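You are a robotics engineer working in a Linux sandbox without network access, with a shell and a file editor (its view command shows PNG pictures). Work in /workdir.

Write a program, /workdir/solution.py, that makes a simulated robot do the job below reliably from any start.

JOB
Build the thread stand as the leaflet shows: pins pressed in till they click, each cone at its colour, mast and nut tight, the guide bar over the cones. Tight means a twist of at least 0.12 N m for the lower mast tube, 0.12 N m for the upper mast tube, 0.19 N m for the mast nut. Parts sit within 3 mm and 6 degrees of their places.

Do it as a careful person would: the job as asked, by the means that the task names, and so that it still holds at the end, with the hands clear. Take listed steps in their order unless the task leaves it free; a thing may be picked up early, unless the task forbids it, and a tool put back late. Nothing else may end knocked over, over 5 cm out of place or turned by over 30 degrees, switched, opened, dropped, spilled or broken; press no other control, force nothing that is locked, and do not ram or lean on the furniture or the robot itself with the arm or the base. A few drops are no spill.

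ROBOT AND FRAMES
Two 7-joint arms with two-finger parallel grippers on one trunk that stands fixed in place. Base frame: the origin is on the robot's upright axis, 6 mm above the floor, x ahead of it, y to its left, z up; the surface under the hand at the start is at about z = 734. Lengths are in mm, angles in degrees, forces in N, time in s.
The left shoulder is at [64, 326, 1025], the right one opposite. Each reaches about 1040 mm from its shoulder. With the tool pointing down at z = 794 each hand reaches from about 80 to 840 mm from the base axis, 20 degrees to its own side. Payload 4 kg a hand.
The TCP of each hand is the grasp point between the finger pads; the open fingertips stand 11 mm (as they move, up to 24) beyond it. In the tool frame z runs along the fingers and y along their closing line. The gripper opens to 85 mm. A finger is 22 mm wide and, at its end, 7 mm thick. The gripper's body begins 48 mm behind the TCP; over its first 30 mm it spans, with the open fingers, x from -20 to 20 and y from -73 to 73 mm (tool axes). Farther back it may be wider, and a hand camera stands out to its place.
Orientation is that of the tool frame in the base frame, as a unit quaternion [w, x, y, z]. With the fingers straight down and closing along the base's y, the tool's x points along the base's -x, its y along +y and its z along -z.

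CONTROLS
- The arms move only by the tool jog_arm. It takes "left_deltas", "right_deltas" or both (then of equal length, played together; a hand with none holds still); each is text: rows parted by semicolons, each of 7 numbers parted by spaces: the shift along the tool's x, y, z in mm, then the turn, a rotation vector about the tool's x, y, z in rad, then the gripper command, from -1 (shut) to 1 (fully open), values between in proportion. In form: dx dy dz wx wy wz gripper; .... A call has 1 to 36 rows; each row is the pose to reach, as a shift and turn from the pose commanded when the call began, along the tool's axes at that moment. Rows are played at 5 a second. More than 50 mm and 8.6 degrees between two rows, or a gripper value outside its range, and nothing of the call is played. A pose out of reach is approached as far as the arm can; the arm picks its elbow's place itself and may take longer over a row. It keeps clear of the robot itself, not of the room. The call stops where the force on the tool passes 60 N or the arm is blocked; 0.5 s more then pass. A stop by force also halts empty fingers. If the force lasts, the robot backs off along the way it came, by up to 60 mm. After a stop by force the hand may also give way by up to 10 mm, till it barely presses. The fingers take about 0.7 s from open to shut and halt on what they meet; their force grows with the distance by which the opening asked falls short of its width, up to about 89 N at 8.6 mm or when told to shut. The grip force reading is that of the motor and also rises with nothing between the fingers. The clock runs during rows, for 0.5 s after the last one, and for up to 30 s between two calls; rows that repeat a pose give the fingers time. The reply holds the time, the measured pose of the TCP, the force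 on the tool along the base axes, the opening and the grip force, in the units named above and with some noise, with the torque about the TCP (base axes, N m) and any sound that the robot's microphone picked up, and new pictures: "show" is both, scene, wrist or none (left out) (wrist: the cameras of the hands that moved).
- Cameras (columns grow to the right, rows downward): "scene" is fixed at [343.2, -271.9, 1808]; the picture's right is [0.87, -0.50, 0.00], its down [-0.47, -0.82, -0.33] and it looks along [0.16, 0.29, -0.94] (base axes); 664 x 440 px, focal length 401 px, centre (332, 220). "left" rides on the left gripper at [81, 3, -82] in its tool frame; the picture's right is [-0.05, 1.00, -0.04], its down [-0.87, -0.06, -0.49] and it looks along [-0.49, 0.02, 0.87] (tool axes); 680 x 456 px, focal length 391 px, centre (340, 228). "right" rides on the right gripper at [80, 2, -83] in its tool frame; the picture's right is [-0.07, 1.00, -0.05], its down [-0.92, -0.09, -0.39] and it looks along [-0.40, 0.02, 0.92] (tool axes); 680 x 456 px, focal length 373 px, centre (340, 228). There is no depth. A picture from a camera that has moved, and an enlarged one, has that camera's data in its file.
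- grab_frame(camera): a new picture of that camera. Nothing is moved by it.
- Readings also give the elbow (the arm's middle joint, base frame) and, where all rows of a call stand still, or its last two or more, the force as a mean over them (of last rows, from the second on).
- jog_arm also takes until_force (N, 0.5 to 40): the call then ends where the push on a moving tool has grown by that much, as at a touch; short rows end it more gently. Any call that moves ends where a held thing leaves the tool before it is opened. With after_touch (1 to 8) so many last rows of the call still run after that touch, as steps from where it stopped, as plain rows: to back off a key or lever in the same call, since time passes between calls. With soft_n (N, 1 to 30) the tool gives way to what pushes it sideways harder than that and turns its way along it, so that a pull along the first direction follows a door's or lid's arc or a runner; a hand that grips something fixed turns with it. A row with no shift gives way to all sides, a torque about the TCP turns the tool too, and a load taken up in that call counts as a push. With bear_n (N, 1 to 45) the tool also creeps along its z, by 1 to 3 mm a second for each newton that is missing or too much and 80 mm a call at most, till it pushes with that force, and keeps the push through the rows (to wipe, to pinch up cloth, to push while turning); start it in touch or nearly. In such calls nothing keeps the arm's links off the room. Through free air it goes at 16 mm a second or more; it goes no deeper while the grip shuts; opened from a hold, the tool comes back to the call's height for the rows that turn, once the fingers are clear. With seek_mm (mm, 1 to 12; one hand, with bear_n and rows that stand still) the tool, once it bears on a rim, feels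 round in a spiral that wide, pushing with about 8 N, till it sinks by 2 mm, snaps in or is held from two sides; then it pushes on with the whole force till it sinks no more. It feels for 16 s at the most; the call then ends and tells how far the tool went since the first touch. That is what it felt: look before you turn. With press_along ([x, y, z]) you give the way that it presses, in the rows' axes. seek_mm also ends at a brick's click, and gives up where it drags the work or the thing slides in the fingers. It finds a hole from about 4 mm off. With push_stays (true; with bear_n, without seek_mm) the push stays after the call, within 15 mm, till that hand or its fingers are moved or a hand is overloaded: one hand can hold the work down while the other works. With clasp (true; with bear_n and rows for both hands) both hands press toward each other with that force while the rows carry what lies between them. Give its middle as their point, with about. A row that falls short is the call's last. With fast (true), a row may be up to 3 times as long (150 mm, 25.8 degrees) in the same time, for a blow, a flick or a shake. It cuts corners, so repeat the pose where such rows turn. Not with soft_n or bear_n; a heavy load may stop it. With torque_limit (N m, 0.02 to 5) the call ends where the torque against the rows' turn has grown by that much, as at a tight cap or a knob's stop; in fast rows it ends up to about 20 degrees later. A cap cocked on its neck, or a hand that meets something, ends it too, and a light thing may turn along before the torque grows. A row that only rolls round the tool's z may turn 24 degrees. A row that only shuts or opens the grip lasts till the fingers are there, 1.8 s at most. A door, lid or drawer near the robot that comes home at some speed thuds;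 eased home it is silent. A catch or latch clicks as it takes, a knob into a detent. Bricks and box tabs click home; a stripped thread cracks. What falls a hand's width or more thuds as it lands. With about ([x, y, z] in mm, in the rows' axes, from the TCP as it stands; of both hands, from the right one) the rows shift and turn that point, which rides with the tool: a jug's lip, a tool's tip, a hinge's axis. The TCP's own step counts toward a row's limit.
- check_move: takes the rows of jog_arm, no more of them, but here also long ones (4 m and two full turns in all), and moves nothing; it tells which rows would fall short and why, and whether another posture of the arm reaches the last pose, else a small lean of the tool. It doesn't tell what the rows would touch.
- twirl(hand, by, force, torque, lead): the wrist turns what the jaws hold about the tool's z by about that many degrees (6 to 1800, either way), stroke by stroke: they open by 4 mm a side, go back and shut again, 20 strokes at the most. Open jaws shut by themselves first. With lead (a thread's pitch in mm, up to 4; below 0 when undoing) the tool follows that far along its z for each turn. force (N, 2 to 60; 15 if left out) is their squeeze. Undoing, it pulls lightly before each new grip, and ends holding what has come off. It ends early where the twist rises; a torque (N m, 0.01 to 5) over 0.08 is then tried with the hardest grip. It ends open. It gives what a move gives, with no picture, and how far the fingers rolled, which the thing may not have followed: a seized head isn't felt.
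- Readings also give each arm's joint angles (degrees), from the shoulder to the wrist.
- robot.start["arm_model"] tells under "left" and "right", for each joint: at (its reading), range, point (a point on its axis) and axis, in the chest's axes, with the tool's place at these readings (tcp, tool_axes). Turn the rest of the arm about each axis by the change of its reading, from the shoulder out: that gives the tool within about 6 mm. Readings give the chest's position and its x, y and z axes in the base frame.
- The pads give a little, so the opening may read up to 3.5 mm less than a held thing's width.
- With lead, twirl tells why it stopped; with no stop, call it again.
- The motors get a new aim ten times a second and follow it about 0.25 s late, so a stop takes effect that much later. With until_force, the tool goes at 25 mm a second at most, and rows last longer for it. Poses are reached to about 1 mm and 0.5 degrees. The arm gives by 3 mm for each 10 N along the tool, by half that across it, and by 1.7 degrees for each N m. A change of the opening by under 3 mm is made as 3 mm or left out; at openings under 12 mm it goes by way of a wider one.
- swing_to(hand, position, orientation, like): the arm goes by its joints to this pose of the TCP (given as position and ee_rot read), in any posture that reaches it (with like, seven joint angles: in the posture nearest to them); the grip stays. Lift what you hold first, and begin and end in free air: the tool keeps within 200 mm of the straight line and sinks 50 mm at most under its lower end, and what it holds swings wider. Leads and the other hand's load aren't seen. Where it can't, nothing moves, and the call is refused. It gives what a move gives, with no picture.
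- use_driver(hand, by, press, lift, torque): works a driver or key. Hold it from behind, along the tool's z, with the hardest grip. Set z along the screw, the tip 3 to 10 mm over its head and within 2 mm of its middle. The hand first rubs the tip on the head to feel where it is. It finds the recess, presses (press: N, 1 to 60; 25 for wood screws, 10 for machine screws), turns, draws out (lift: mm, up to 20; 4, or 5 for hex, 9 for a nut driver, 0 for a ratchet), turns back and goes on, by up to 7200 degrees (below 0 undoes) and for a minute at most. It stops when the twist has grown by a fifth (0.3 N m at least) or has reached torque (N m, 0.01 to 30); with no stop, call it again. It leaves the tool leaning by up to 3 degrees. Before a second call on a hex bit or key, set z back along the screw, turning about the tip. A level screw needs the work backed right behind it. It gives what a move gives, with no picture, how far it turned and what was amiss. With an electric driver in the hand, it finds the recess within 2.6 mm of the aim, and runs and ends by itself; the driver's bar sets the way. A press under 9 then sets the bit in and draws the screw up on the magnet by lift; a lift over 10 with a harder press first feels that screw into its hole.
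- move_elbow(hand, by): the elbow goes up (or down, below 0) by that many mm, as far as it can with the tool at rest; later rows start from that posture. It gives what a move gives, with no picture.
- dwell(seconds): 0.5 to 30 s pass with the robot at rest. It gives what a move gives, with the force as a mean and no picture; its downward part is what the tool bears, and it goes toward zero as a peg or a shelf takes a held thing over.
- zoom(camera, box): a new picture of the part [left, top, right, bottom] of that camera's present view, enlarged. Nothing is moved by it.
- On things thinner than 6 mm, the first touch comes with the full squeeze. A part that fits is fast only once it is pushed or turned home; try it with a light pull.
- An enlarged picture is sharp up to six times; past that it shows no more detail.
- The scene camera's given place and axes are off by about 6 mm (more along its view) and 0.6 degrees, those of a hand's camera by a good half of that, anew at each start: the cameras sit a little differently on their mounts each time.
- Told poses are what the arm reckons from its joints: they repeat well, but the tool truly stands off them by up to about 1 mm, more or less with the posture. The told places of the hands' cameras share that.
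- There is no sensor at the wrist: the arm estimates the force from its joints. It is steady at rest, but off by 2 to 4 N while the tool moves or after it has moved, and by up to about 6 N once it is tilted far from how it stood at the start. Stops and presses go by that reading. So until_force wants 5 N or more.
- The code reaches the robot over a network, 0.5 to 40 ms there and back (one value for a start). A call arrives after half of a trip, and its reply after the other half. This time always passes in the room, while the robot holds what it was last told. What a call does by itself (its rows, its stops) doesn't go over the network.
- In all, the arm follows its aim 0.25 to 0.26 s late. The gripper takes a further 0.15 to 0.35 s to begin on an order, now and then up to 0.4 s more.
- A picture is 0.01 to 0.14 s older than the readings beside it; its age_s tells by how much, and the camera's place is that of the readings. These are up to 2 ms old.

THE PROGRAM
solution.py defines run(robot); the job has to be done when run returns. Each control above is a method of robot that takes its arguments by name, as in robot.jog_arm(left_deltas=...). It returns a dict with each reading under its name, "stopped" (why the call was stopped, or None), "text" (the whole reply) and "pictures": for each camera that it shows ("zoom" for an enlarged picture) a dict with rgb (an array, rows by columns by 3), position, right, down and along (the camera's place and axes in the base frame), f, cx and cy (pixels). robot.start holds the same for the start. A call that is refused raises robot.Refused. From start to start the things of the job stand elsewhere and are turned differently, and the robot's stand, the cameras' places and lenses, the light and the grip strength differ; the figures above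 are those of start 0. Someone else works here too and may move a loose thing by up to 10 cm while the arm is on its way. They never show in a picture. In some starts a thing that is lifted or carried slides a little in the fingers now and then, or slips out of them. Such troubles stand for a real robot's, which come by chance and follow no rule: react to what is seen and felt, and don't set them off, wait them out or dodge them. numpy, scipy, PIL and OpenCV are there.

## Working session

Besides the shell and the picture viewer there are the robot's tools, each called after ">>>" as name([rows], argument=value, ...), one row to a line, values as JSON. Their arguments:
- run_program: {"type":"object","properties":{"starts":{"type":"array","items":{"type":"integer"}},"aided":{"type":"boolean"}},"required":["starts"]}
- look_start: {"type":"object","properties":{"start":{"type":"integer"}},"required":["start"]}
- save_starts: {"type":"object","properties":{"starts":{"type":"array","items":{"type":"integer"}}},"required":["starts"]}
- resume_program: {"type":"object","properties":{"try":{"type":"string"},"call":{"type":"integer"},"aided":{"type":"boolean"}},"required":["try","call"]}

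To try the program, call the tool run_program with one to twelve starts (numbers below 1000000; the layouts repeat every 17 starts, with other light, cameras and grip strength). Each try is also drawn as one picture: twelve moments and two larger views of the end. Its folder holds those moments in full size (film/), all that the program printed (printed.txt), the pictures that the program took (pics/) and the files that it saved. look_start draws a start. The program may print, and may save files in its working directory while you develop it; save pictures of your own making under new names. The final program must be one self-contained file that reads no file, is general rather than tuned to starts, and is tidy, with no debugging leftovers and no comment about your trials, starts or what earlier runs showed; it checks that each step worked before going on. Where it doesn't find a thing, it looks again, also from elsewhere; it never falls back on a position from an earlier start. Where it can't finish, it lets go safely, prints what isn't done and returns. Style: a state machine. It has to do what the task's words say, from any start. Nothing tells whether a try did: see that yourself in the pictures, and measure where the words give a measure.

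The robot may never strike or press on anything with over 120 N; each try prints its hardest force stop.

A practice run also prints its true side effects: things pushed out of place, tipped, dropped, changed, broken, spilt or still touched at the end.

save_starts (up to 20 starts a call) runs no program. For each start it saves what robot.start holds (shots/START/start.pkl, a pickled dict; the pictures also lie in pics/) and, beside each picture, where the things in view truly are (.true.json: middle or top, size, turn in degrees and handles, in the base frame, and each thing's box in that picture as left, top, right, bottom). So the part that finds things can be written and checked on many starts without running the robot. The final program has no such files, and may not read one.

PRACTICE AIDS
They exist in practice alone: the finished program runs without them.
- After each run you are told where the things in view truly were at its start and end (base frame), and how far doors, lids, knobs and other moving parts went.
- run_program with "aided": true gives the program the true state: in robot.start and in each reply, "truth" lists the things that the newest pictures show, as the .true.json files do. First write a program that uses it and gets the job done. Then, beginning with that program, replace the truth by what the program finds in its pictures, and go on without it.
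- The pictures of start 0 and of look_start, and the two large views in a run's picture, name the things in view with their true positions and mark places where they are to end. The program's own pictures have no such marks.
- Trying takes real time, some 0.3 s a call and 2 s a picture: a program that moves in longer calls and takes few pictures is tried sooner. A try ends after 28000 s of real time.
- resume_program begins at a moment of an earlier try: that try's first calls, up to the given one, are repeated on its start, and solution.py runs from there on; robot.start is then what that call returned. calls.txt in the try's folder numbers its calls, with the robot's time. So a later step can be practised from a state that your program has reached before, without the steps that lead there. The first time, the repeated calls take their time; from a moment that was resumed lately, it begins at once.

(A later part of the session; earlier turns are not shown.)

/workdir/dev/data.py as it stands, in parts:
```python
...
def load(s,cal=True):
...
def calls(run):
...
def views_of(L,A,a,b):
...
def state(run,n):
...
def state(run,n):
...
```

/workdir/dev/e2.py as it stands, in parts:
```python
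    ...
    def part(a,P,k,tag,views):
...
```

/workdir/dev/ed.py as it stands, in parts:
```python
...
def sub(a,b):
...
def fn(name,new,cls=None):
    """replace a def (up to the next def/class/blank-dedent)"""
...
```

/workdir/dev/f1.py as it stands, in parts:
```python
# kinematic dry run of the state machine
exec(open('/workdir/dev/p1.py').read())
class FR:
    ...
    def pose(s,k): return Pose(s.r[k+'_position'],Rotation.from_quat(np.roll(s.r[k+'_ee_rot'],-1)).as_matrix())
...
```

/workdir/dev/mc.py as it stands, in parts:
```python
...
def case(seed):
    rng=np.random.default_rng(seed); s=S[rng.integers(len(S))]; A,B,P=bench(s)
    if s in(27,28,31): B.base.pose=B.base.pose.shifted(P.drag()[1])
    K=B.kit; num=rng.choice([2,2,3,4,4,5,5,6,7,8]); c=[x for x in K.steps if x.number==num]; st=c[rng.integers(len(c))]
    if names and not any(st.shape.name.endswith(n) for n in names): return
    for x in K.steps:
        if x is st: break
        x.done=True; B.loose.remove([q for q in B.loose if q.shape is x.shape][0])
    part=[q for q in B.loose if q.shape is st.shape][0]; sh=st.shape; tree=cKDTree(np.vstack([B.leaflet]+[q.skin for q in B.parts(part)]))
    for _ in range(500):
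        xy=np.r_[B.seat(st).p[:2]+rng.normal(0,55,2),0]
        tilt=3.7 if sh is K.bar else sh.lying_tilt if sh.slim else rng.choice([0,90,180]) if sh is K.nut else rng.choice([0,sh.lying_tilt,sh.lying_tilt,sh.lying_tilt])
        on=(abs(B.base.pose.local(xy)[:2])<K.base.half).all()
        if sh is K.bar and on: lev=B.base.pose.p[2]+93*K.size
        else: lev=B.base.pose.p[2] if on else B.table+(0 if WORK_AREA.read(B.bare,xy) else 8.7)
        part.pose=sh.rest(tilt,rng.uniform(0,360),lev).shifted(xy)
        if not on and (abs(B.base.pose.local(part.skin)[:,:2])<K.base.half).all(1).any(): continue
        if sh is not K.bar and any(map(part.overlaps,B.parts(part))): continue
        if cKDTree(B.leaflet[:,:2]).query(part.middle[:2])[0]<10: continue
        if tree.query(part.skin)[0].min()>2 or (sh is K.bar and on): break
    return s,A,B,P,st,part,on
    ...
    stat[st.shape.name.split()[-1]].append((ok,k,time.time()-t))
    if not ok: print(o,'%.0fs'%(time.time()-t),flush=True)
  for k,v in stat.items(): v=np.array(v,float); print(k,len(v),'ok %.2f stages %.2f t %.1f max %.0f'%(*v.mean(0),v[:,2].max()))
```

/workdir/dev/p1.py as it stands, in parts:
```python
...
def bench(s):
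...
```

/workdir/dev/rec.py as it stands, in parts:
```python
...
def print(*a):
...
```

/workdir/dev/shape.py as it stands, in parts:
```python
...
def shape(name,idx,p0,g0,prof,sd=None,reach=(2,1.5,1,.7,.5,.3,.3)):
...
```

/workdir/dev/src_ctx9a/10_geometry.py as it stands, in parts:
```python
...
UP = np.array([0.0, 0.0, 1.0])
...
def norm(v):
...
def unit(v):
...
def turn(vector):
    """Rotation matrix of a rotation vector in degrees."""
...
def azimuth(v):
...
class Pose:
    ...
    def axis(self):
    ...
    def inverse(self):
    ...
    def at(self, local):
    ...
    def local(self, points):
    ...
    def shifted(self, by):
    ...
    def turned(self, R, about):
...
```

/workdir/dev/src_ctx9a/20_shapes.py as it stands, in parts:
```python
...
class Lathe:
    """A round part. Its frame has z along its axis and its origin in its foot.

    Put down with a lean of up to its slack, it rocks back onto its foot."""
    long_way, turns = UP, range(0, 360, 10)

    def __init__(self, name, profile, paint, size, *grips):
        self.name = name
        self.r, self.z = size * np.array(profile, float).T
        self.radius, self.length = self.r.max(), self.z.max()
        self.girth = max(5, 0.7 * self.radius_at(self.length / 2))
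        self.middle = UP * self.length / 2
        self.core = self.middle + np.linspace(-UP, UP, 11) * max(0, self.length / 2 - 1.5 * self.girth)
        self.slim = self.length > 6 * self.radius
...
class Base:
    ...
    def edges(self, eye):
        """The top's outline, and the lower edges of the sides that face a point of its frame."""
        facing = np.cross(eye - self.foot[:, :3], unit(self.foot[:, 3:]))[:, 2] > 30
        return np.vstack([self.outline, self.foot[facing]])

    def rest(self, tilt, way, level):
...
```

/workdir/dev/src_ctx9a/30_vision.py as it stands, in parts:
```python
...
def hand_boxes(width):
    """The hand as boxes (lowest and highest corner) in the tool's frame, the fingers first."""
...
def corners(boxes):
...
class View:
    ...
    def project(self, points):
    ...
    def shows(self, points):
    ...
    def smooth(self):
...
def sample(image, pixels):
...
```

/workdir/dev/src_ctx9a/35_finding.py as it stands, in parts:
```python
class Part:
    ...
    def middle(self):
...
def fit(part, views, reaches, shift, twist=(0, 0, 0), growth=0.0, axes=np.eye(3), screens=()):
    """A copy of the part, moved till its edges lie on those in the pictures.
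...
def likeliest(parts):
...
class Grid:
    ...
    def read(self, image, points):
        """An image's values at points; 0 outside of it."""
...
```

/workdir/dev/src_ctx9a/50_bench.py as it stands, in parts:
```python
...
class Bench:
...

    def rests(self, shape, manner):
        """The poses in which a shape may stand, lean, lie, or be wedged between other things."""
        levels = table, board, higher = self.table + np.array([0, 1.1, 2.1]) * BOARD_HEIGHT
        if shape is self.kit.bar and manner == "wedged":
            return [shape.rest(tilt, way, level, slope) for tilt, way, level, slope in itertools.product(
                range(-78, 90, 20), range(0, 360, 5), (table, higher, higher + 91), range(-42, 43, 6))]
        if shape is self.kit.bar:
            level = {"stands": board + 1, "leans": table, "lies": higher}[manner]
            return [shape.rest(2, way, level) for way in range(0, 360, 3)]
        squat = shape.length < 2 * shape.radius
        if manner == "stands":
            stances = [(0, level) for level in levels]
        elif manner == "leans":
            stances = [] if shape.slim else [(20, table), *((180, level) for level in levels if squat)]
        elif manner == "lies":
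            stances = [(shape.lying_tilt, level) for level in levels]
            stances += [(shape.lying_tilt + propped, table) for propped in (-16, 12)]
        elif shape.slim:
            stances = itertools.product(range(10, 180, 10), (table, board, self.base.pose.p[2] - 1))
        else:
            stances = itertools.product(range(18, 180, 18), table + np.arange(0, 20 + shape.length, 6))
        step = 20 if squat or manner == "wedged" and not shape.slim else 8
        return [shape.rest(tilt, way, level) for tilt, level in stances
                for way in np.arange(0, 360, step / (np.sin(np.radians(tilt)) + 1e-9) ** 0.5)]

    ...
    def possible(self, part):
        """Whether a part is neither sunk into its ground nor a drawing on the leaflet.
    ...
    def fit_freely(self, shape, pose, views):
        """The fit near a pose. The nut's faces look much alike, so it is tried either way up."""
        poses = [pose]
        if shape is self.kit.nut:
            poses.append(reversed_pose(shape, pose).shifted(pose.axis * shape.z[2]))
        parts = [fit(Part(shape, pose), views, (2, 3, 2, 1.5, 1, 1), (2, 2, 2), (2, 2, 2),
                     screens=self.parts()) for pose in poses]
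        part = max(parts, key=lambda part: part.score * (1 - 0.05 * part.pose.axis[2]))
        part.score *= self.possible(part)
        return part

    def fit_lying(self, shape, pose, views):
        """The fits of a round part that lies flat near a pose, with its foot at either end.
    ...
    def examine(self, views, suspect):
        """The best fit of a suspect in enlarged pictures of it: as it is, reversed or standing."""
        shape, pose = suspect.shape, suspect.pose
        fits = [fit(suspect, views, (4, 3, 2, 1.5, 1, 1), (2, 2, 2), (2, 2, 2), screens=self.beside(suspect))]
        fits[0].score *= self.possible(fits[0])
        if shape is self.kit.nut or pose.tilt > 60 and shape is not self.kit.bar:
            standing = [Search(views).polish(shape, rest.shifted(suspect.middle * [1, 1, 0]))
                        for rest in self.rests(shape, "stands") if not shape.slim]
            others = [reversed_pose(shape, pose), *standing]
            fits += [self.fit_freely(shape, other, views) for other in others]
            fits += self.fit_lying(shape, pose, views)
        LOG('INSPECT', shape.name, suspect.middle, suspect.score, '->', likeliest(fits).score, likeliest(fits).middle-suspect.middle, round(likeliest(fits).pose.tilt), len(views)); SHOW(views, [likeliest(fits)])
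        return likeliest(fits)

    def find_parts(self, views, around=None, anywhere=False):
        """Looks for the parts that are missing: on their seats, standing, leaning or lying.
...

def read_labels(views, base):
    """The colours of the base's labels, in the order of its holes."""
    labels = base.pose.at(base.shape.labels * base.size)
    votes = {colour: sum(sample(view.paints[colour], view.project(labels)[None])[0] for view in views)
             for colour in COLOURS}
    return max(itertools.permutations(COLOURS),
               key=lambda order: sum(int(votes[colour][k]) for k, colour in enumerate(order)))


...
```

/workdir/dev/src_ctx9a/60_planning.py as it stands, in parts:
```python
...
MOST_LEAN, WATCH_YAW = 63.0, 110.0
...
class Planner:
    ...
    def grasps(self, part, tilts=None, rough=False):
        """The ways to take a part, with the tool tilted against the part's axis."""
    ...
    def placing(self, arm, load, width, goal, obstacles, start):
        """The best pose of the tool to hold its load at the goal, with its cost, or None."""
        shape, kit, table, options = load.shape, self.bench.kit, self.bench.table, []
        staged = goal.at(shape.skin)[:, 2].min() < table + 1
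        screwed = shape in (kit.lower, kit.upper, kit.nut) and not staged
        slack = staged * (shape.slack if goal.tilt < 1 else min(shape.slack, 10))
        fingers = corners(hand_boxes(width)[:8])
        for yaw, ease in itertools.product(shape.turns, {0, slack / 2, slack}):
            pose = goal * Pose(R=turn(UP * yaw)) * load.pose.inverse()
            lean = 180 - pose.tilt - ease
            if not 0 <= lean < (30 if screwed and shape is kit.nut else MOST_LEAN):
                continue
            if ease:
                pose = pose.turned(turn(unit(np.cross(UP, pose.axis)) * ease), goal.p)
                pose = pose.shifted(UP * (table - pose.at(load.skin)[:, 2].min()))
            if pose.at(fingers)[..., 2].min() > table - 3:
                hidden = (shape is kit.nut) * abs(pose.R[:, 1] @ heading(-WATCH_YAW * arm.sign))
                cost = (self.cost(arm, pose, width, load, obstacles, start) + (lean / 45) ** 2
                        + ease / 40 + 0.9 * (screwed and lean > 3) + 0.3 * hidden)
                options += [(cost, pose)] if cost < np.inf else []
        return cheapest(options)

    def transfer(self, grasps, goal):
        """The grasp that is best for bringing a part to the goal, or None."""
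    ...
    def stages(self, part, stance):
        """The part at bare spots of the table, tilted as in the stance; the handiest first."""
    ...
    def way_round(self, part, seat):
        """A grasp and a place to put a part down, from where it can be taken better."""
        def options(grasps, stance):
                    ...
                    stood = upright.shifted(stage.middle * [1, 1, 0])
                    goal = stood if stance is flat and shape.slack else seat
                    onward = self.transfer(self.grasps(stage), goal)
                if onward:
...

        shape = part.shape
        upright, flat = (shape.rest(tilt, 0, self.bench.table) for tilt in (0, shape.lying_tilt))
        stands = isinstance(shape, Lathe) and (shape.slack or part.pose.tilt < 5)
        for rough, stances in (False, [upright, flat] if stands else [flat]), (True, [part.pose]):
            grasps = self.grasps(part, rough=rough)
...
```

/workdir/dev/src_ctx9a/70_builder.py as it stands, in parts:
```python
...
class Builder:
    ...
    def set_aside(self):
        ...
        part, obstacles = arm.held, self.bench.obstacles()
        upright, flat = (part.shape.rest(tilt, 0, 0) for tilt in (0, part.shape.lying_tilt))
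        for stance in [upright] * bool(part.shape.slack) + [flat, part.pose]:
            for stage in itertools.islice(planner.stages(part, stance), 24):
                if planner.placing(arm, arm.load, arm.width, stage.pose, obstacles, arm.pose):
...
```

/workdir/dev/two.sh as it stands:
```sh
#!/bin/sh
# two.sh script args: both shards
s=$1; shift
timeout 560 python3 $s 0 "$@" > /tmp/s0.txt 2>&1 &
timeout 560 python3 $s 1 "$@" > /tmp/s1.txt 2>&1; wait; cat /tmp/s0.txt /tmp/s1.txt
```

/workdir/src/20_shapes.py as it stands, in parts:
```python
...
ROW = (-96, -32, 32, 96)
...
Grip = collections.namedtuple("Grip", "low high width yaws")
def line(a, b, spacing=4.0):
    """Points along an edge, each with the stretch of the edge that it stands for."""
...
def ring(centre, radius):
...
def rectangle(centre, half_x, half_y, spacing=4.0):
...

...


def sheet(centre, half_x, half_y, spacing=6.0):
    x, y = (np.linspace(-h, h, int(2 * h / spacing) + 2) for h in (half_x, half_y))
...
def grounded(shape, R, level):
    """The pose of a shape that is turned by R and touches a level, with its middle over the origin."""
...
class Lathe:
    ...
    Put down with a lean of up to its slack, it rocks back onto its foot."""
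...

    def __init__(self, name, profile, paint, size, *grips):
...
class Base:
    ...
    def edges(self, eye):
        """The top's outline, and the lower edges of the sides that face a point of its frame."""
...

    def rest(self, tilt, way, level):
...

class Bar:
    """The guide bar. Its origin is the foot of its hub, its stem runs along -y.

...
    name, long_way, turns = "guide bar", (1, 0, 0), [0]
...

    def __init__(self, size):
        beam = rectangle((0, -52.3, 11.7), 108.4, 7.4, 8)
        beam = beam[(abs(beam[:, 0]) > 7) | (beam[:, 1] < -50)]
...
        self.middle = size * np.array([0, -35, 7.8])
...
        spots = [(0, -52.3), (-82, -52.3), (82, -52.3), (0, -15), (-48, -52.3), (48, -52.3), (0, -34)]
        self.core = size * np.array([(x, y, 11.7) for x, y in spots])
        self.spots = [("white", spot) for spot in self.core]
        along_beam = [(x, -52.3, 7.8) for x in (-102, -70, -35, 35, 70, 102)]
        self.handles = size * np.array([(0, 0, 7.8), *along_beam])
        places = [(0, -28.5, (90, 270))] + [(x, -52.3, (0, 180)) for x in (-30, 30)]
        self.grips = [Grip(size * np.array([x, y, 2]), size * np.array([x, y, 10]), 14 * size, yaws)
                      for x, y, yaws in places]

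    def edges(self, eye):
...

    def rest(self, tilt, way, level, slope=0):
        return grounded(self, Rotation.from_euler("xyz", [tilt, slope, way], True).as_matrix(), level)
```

```bash
cd /workdir; cp -r src dev/src_ctx9a; cat > /tmp/e.py <<'E'
exec(open('/workdir/dev/ed.py').read())
sub('''def sheet(centre, half_x''','''def facing(edges, eye):
    """Those edges of a counterclockwise outline whose side wall is turned toward the eye."""
    return edges[np.cross(eye - edges[:, :3], unit(edges[:, 3:]))[:, 2] > 30]


def sheet(centre, half_x''')
sub('''        facing = np.cross(eye - self.foot[:, :3], unit(self.foot[:, 3:]))[:, 2] > 30
        return np.vstack([self.outline, self.foot[facing]])
''','''        return np.vstack([self.outline, facing(self.foot, eye)])
''')
fn('Bar','''
class Bar:
    """The guide bar. Its origin is the foot of its hub, its stem runs along -y.

    Only the brass rings round its eyelets tell its top from its underside."""
    name, long_way, turns = "guide bar", (1, 0, 0), [0]
    slim, slack, girth = False, 0, 5
    standing_tilt, lying_tilt = 3.7, 90

    def __init__(self, size):
        beam = rectangle((0, -52.3, 11.7), 108.4, 7.4, 8)
        beam = beam[(abs(beam[:, 0]) > 7) | (beam[:, 1] < -50)]
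        stem = line((6.8, -45, 11.7), (6.8, -11, 11.7)), line((-6.8, -11, 11.7), (-6.8, -45, 11.7))
        rim = np.vstack([beam, *stem, ring(UP * 15.6, 10.6)])
        holes = np.vstack([ring(UP * 15.6, 4.2), *(ring((x, -52.3, 11.7), 3.3) for x in ROW)])
        self.top = [np.c_[size * edges[:, :3], 4 * unit(edges[:, 3:])] for edges in (rim, holes)]
        self.underside = [np.c_[edges[:, :2], 15.6 * size - edges[:, 2], edges[:, 3:]] for edges in self.top]
        self.skin = np.vstack(self.top + self.underside)[:, :3]
        self.middle = size * np.array([0, -35, 7.8])
        self.eyelets = size * np.array([(x, -52.3, 11.7) for x in ROW])
        spots = [(0, -52.3), (-82, -52.3), (82, -52.3), (0, -15), (-48, -52.3), (48, -52.3), (0, -34)]
        self.core = size * np.array([(x, y, 11.7) for x, y in spots])
        self.spots = [("white", spot) for spot in self.core]
        along_beam = [(x, -52.3, 7.8) for x in (-102, -70, -35, 35, 70, 102)]
        self.handles = size * np.array([(0, 0, 7.8), *along_beam])
        places = [(0, -28.5, (90, 270))] + [(x, -52.3, (0, 180)) for x in (-30, 30)]
        self.grips = [Grip(size * np.array([x, y, 2]), size * np.array([x, y, 10]), 14 * size, yaws)
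                      for x, y, yaws in places]

    def edges(self, eye):
        """The face that is toward a point of its frame, and the far edges of the sides that are."""
        near, far = (self.top, self.underside) if eye[2] > self.middle[2] else (self.underside, self.top)
        return np.vstack([*near, facing(far[0], eye)])

    def rest(self, tilt, way, level, slope=0):
        return grounded(self, Rotation.from_euler("xyz", [tilt, slope, way], True).as_matrix(), level)
''')
sub('''    long_way, turns = UP, range(0, 360, 10)
''','''    long_way, turns, standing_tilt = UP, range(0, 360, 10), 0
''')
E
python3 /tmp/e.py; cat dev/p1.py | head -12; cat > /tmp/t.py <<'E'
exec(open('/workdir/dev/p1.py').read())
def ratios(part,V):
    out=[]
    for v in V:
        e=part.shape.eyelets; P=part.pose.at(e[:,None]+np.outer([-3.6,3.6,-9,9],[1,0,0]))
        ok=v.shows(P).all(1); b=sample(v.smooth[...,2],v.project(P)); r=(b[:,:2].sum(1)/(b[:,2:].sum(1)+1e-6))
        eye=part.pose.local(v.camera.p)-e; w=v.f/norm(eye)*unit(eye)[:,2]
        out+=[(x,y) for x,y,k in zip(r,w,ok) if k]
    return np.array(out)
def rep(tag,part,V):
    new=fit(part,V,(2,3,2,1.5,1,1),(2,2,2),(2,2,2)); E=Bar.edges; Bar.edges=lambda s,e:np.vstack(s.top); old=fit(part,V,(2,3,2,1.5,1,1),(2,2,2),(2,2,2)); Bar.edges=E
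    R=ratios(new,V); print(tag,'score %.2f -> %.2f'%(old.score,new.score),(new.middle-old.middle).round(1),'tilt %.1f %.1f'%(old.pose.tilt,new.pose.tilt),'n',len(R),'ratio',np.quantile(R[:,0],[.1,.5,.9]),'w %.2f'%np.median(R[:,1]),'wmean %.2f'%np.average(R[:,0],weights=R[:,1]**2),flush=True)
for s in [17,19,20,21,22,23,24,25,26,27,28,29,30,31,32,35][int(sys.argv[1])::2]:
    A,V,T,_=load(s); _,B,P=bench(s); p=[p for p in B.loose if p.shape.name=='guide bar'][0]; p.shape=Bar(B.kit.size); rep(s,p,V)
if sys.argv[1]=='0':
    b=state('031_start206',799); L=calls('031_start206'); p=[p for p in b.bench.loose if p.shape.name=='guide bar'][0]
    rep('down',p,views_of(L,b.arms,787,799)); rep('down near',p,views_of(L,b.arms,800,802))
E
dev/two.sh /tmp/t.py
```

```text
exec(open('/workdir/dev/data.py').read())
def bench(s):
    L=pickle.load(open(SETS[s],'rb')); rb=Fake(); rb.start=unpack(L[0][2]); A=[Arm(rb,k) for k in('left','right')]
    d=pickle.load(open(f'/workdir/dev/bench{s}.pkl','rb')); B=Bench(); B.kit=K=Kit(d['base'][2],COLOURS); B.base=Part(K.base,Pose(*d['base'][:2]))
    B.loose=[Part([x for x in K.shapes if x.name==n][0],Pose(p,R)) for n,p,R in d['loose']]; B.bare=ndimage.binary_closing(d['bare'],iterations=3); B.leaflet=d['leaflet']
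    for q in B.loose:
        if q.pose.tilt<3 and q.shape is not K.bar: q.pose=Pose(q.middle-q.shape.middle)
    return A,B,Planner(B,A)
if __name__=='__main__' and 'p1' in sys.argv[0]:
  sel=[int(a) for a in sys.argv[2:]] or [s for s in sorted(SETS) if s not in(2,18)]
  for s in sel[int(sys.argv[1])::2]:
    A,B,P=bench(s); o=f'{s}:'; t=time.time()
17 score 0.71 -> 0.64 [ 0.1 -0.   0. ] tilt 3.7 3.6 n 45 ratio [0.62 0.66 0.83] w 0.46 wmean 0.65
20 score 0.63 -> 0.62 [ 0.1  0.1 -0. ] tilt 1.9 1.9 n 36 ratio [0.63 0.69 0.89] w 0.51 wmean 0.67
22 score 0.60 -> 0.58 [ 0.1 -0.1  0.1] tilt 5.0 4.8 n 48 ratio [0.57 0.63 0.74] w 0.68 wmean 0.64
24 score 0.65 -> 0.62 [ 0.2 -0.   0. ] tilt 2.2 2.1 n 32 ratio [0.57 0.67 0.88] w 0.52 wmean 0.66
26 score 0.54 -> 0.51 [-0.1  0.   0. ] tilt 2.1 2.7 n 36 ratio [0.66 0.73 0.87] w 0.62 wmean 0.73
28 score 0.69 -> 0.62 [ 0. -0. -0.] tilt 4.5 4.4 n 37 ratio [0.63 0.68 0.89] w 0.55 wmean 0.68
30 score 0.69 -> 0.65 [-0.  -0.   0.1] tilt 5.0 5.1 n 28 ratio [0.5  0.58 0.92] w 0.78 wmean 0.64
32 score 0.73 -> 0.69 [ 0.1 -0.   0.1] tilt 4.7 4.7 n 40 ratio [0.44 0.51 0.84] w 0.64 wmean 0.50
down score 0.57 -> 0.59 [0.2 0.1 0. ] tilt 1.0 1.8 n 16 ratio [0.87 0.93 0.96] w 1.13 wmean 0.93
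down near score 0.62 -> 0.63 [-0.1  0.3  0.5] tilt 1.7 1.9 n 3 ratio [0.84 0.9  0.91] w 2.18 wmean 0.90
19 score 0.58 -> 0.51 [ 0.  -0.   0.1] tilt 1.4 1.3 n 38 ratio [0.55 0.62 0.71] w 0.56 wmean 0.60
21 score 0.72 -> 0.65 [0.  0.  0.1] tilt 4.0 4.0 n 39 ratio [0.58 0.62 0.79] w 0.69 wmean 0.61
23 score 0.67 -> 0.65 [ 0.  -0.   0.1] tilt 4.0 4.0 n 55 ratio [0.53 0.6  0.76] w 0.59 wmean 0.62
25 score 0.72 -> 0.65 [0.  0.  0.1] tilt 4.4 4.4 n 38 ratio [0.55 0.6  0.76] w 0.66 wmean 0.58
27 score 0.54 -> 0.50 [0.1 0.  0.1] tilt 4.3 4.2 n 41 ratio [0.61 0.76 0.88] w 0.40 wmean 0.70
29 score 0.66 -> 0.60 [0.  0.1 0.1] tilt 4.3 4.4 n 34 ratio [0.59 0.67 0.87] w 0.62 wmean 0.67
31 score 0.68 -> 0.60 [0. 0. 0.] tilt 5.0 5.0 n 39 ratio [0.5  0.63 0.89] w 0.35 wmean 0.60
35 score 0.70 -> 0.60 [ 0.2 -0.  -0.1] tilt 0.8 0.9 n 53 ratio [0.57 0.62 0.78] w 0.58 wmean 0.62
```

```bash
cd /workdir; cat > /tmp/e.py <<'E'
exec(open('/workdir/dev/ed.py').read())
fn('facing','''
def facing(edges, eye, distance):
    """Those edges of a counterclockwise outline that the eye is at least that far outside of."""
    return edges[np.cross(eye - edges[:, :3], unit(edges[:, 3:]))[:, 2] > distance]
''')
sub('facing(self.foot, eye)','facing(self.foot, eye, 30)')
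sub('facing(far[0], eye)','facing(far[0], eye, abs(eye[2]))')
sub('''            level = {"stands": board + 1, "leans": table, "lies": higher}[manner]
            return [shape.rest(2, way, level) for way in range(0, 360, 3)]
''','''            stances = {"stands": [(2, board + 1)], "leans": [(2, table)], "lies": [(2, higher), (90, table)]}
            return [shape.rest(tilt, way, level) for tilt, level in stances[manner] for way in range(0, 360, 3)]
''')
sub('''        part.score *= self.possible(part)
        return part

    def fit_lying''','''        part.score *= self.possible(part)
        return faced(part, views)

    def fit_lying''')
sub('''        return likeliest(fits)

    def find_parts''','''        return faced(likeliest(fits), views)

    def find_parts''')
sub('''def read_labels(views, base):''','''def faced(part, views):
    """The part; if it is the guide bar, turned so that its top is the face that shows the brass rings."""
    if not isinstance(part.shape, Bar):
        return part
    eyelets, vote = part.shape.eyelets, 0
    spots = part.pose.at(eyelets[:, None] + np.outer([-3.6, 3.6, -9, 9], [1, 0, 0]))
    for view in views:
        blue = sample(view.smooth[..., 2], view.project(spots))
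        rings, beam = blue[:, :2].mean(1), blue[:, 2:].mean(1).clip(1)
        sights = part.pose.local(view.camera.p) - eyelets
        detail = view.f * unit(sights)[:, 2] / norm(sights) * view.shows(spots).all(1)
        vote += detail**3 @ (0.81 - rings / beam).clip(-0.3, 0.15)
    if vote < 0:
        part.pose = part.pose.turned(turn(180 * part.pose.R[:, 1]), part.middle)
    return part


def read_labels(views, base):''')
sub('''                    goal = stood if stance is flat and shape.slack else seat
''','''                    goal = stood if stance is flat and not shape.slim else seat
''')
sub('''        upright, flat = (shape.rest(tilt, 0, self.bench.table) for tilt in (0, shape.lying_tilt))
        stands = isinstance(shape, Lathe) and (shape.slack or part.pose.tilt < 5)
''','''        upright, flat = self.bench.stances(shape)
        stands = not shape.slim or part.pose.tilt < 5
''')
sub('''        upright, flat = (part.shape.rest(tilt, 0, 0) for tilt in (0, part.shape.lying_tilt))
        for stance in [upright] * bool(part.shape.slack) + [flat, part.pose]:
''','''        upright, flat = self.bench.stances(part.shape)
        for stance in [flat, part.pose] if part.shape.slim else [upright, flat, part.pose]:
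''')
sub('''    def rests(self, shape, manner):''','''    def stances(self, shape):
        """The poses of a shape that is put on the table upright, and on its side."""
        return [shape.rest(tilt, 0, self.table) for tilt in (shape.standing_tilt, shape.lying_tilt)]

    def rests(self, shape, manner):''')
E
python3 /tmp/e.py; for d in runs/02[4-8]_*; do grep -A6 "PLAN guide bar" $d/log.txt | grep " place " | sed -E 's/.*\] ([0-9.]+) \(.*/\1/' | tr '\n' ' '; done; echo; sed -n '/def way_round/,/return None, None/p' src/60_planning.py
```

```text
17.82 17.94 21.70 21.63 0.14 18.27 9.18 0.17 18.45 18.48 18.26 18.21 18.38 18.34 9.24 9.02 9.16 9.51 8.94 8.93 0.18 0.02 18.30 18.12 0.32 18.16 9.14 9.05 9.21 18.03 21.67 0.37 8.84 0.25 0.28 9.19 
    def way_round(self, part, seat):
        """A grasp and a place to put a part down, from where it can be taken better."""
        def options(grasps, stance):
            for stage in itertools.islice(self.stages(part, stance), 10 if stance is upright else 60):
                grasp = onward = self.transfer(grasps, stage.pose)
                if grasp and stance is not part.pose:
                    stood = upright.shifted(stage.middle * [1, 1, 0])
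                    goal = stood if stance is flat and not shape.slim else seat
                    onward = self.transfer(self.grasps(stage), goal)
                if onward:
                    yield grasp.cost + onward.cost, grasp, stage.pose

        shape = part.shape
        upright, flat = self.bench.stances(shape)
        stands = not shape.slim or part.pose.tilt < 5
        for rough, stances in (False, [upright, flat] if stands else [flat]), (True, [part.pose]):
            grasps = self.grasps(part, rough=rough)
            for stance in stances if grasps else ():
                option = cheapest(itertools.islice(options(grasps, stance), 4))
                if option:
                    return option[1:]
        return None, None
```

```bash
cd /workdir; cat > /tmp/e.py <<'E'
exec(open('/workdir/dev/ed.py').read())
sub('10 if stance is upright else 60','10 if stance.tilt < 1 else 60')
sub('''        fingers = corners(hand_boxes(width)[:8])
''','''        most_lean = 30 if shape in (kit.bar, kit.nut) and not staged else MOST_LEAN
        fingers = corners(hand_boxes(width)[:8])
''')
sub('if not 0 <= lean < (30 if screwed and shape is kit.nut else MOST_LEAN):','if not 0 <= lean < most_lean:')
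E
python3 /tmp/e.py; sed 's/tilt=3.7 if sh is K.bar/tilt=rng.choice([3.7,176.3]) if sh is K.bar/; s/    if not ok: print/    if not ok or names: print/' -i dev/mc.py; dev/two.sh dev/mc.py 70 bar | cut -c1-190
```

```text
seed 14 L20 guide bar on=True loc=[-17. -30. 100.] tilt 176 az 62 reach 702: stage@176 4.9 True stage@176 2.1 True stage@176 2.1 True stage@176 2.1 True 22s
seed 28 L28 guide bar on=True loc=[ 9. 22. 95.] tilt 176 az -62 reach 650: stage@176 4.0 True stage@176 2.0 True stage@176 2.0 True stage@176 2.0 True 27s
seed 72 L35 guide bar on=True loc=[17.  6. 96.] tilt 4 az 16 reach 556: seat 2.4 0s
seed 74 L21 guide bar on=True loc=[ 5. -8. 96.] tilt 176 az -45 reach 514: stage@176 2.9 True stage@176 2.2 True stage@176 2.2 True stage@176 2.2 True 25s
bar 4 ok 0.25 stages 2.25 t 18.3 max 27
seed 5 L28 guide bar on=True loc=[-69.   8.  95.] tilt 176 az -61 reach 576: stage@176 2.5 True stage@176 2.1 True stage@176 2.1 True stage@176 2.1 True 21s
seed 9 L24 guide bar on=False loc=[ 36. 119. -10.] tilt 176 az -43 reach 680: stage@176 2.6 True stage@176 2.5 True stage@176 2.5 True stage@176 2.5 True 22s
seed 13 L32 guide bar on=False loc=[-38. 209. -12.] tilt 176 az -123 reach 419: stage@90 4.8 False stage@4 2.9 False seat 0.8 6s
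seed 17 L29 guide bar on=True loc=[12. 38. 97.] tilt 4 az 125 reach 549: seat 1.8 0s
seed 55 L35 guide bar on=False loc=[136. 126. -10.] tilt 176 az -64 reach 388: stage@176 2.2 True stage@176 2.2 True stage@176 2.2 True stage@176 2.2 True 20s
bar 5 ok 0.40 stages 2.20 t 14.0 max 22
```

```bash
cd /workdir; cat > /tmp/t.py <<'E'
import sys; sys.argv=['x','0','1']
exec(open('/workdir/dev/mc.py').read())
s,A,B,P,st,part,on=case(9); sh=part.shape
gs=P.grasps(part); up,flat=B.stances(sh)
def d(g,p): q=p.pose.inverse()*g.pose; return g.arm.side[0],round(float(g.cost),1),round(180-g.pose.tilt),q.at(UP*24).round().tolist(),q.axis.round(2).tolist()
for g in gs:
    if 180-g.pose.tilt>28 and abs((part.pose.inverse()*g.pose).axis[0])<.1: print(d(g,part))
for stage in itertools.islice(P.stages(part,flat),12):
    g=P.transfer(gs,stage.pose); G=P.grasps(stage); o=P.transfer(G,up.shifted(stage.middle*[1,1,0]))
    print(stage.middle.round(),round(azimuth(stage.pose.R[:,0])),g and round(g.cost,1),len(G),sorted({round(180-x.pose.tilt) for x in G}),o and round(o.cost,1))
E
timeout 200 python3 /tmp/t.py
```

```text
[666.  30. 767.] 30 None 1 [0] None
[666.  30. 767.] -150 None 0 [] None
[682.  30. 767.] 0 None 5 [20, 30, 40, 50] None
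[666.  14. 767.] 180 None 8 [0, 10, 20, 30, 40, 50] None
[538. -82. 767.] 90 None 25 [0, 10, 20, 30, 40, 50] None
[538. -82. 767.] -90 None 26 [0, 10, 20, 30, 40, 50] None
[746.  62. 767.] 60 None 1 [10] None
[746.  62. 767.] 180 None 1 [50] None
[746.  62. 767.] -120 None 0 [] None
[762.  46. 767.] 30 None 1 [20] None
[762.  46. 767.] -150 None 0 [] None
[762.  78. 767.] 0 None 0 [] None
```

```bash
cd /workdir && ls dev src && wc -l src/*.py
```

```text
dev:
ba.py
bench17.pkl
bench19.pkl
bench20.pkl
bench21.pkl
bench22.pkl
bench23.pkl
bench24.pkl
bench25.pkl
bench26.pkl
bench27.pkl
bench28.pkl
bench29.pkl
bench30.pkl
bench31.pkl
bench32.pkl
bench35.pkl
build.sh
cal0.py
cal008.pkl
calls.py
cases
cb.py
cb2.py
ct.py
cv.py
data.py
dg.py
dg2.py
dg3.py
drops.py
e1.py
e2.py
e3.py
e4.py
e5.py
e6.py
e7.py
e8.py
ed.py
f1.py
fb.py
fb0.py
fb9.py
fing.py
lg.sh
lib0.py
lib1.py
lt.py
lt.sh
mc.py
mont.py
n1.py
p1.py
par.sh
pv.py
rec.py
s1.py
shape.py
shape1.py
shape2.py
src_ctx4
src_ctx5
src_ctx6
src_ctx7
src_ctx8
src_ctx9a
summ.py
sv.py
sv2.py
t1.py
t10.py
t2.py
t3.py
t4.py
t5.py
t6.py
t7.py
t8.py
t9.py
tb.py
tile.py
tq.py
track.py
two.sh
u1.py
u15.pkl
u2.py
u3.py
u4.py
u5.py
unused.py
vis0.py
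x1.py
x2.py

src:
10_geometry.py
20_shapes.py
30_vision.py
35_finding.py
40_arm.py
50_bench.py
60_planning.py
70_builder.py
   108 src/10_geometry.py
   192 src/20_shapes.py
   180 src/30_vision.py
   238 src/35_finding.py
   205 src/40_arm.py
   397 src/50_bench.py
   267 src/60_planning.py
   608 src/70_builder.py
  2195 total
```

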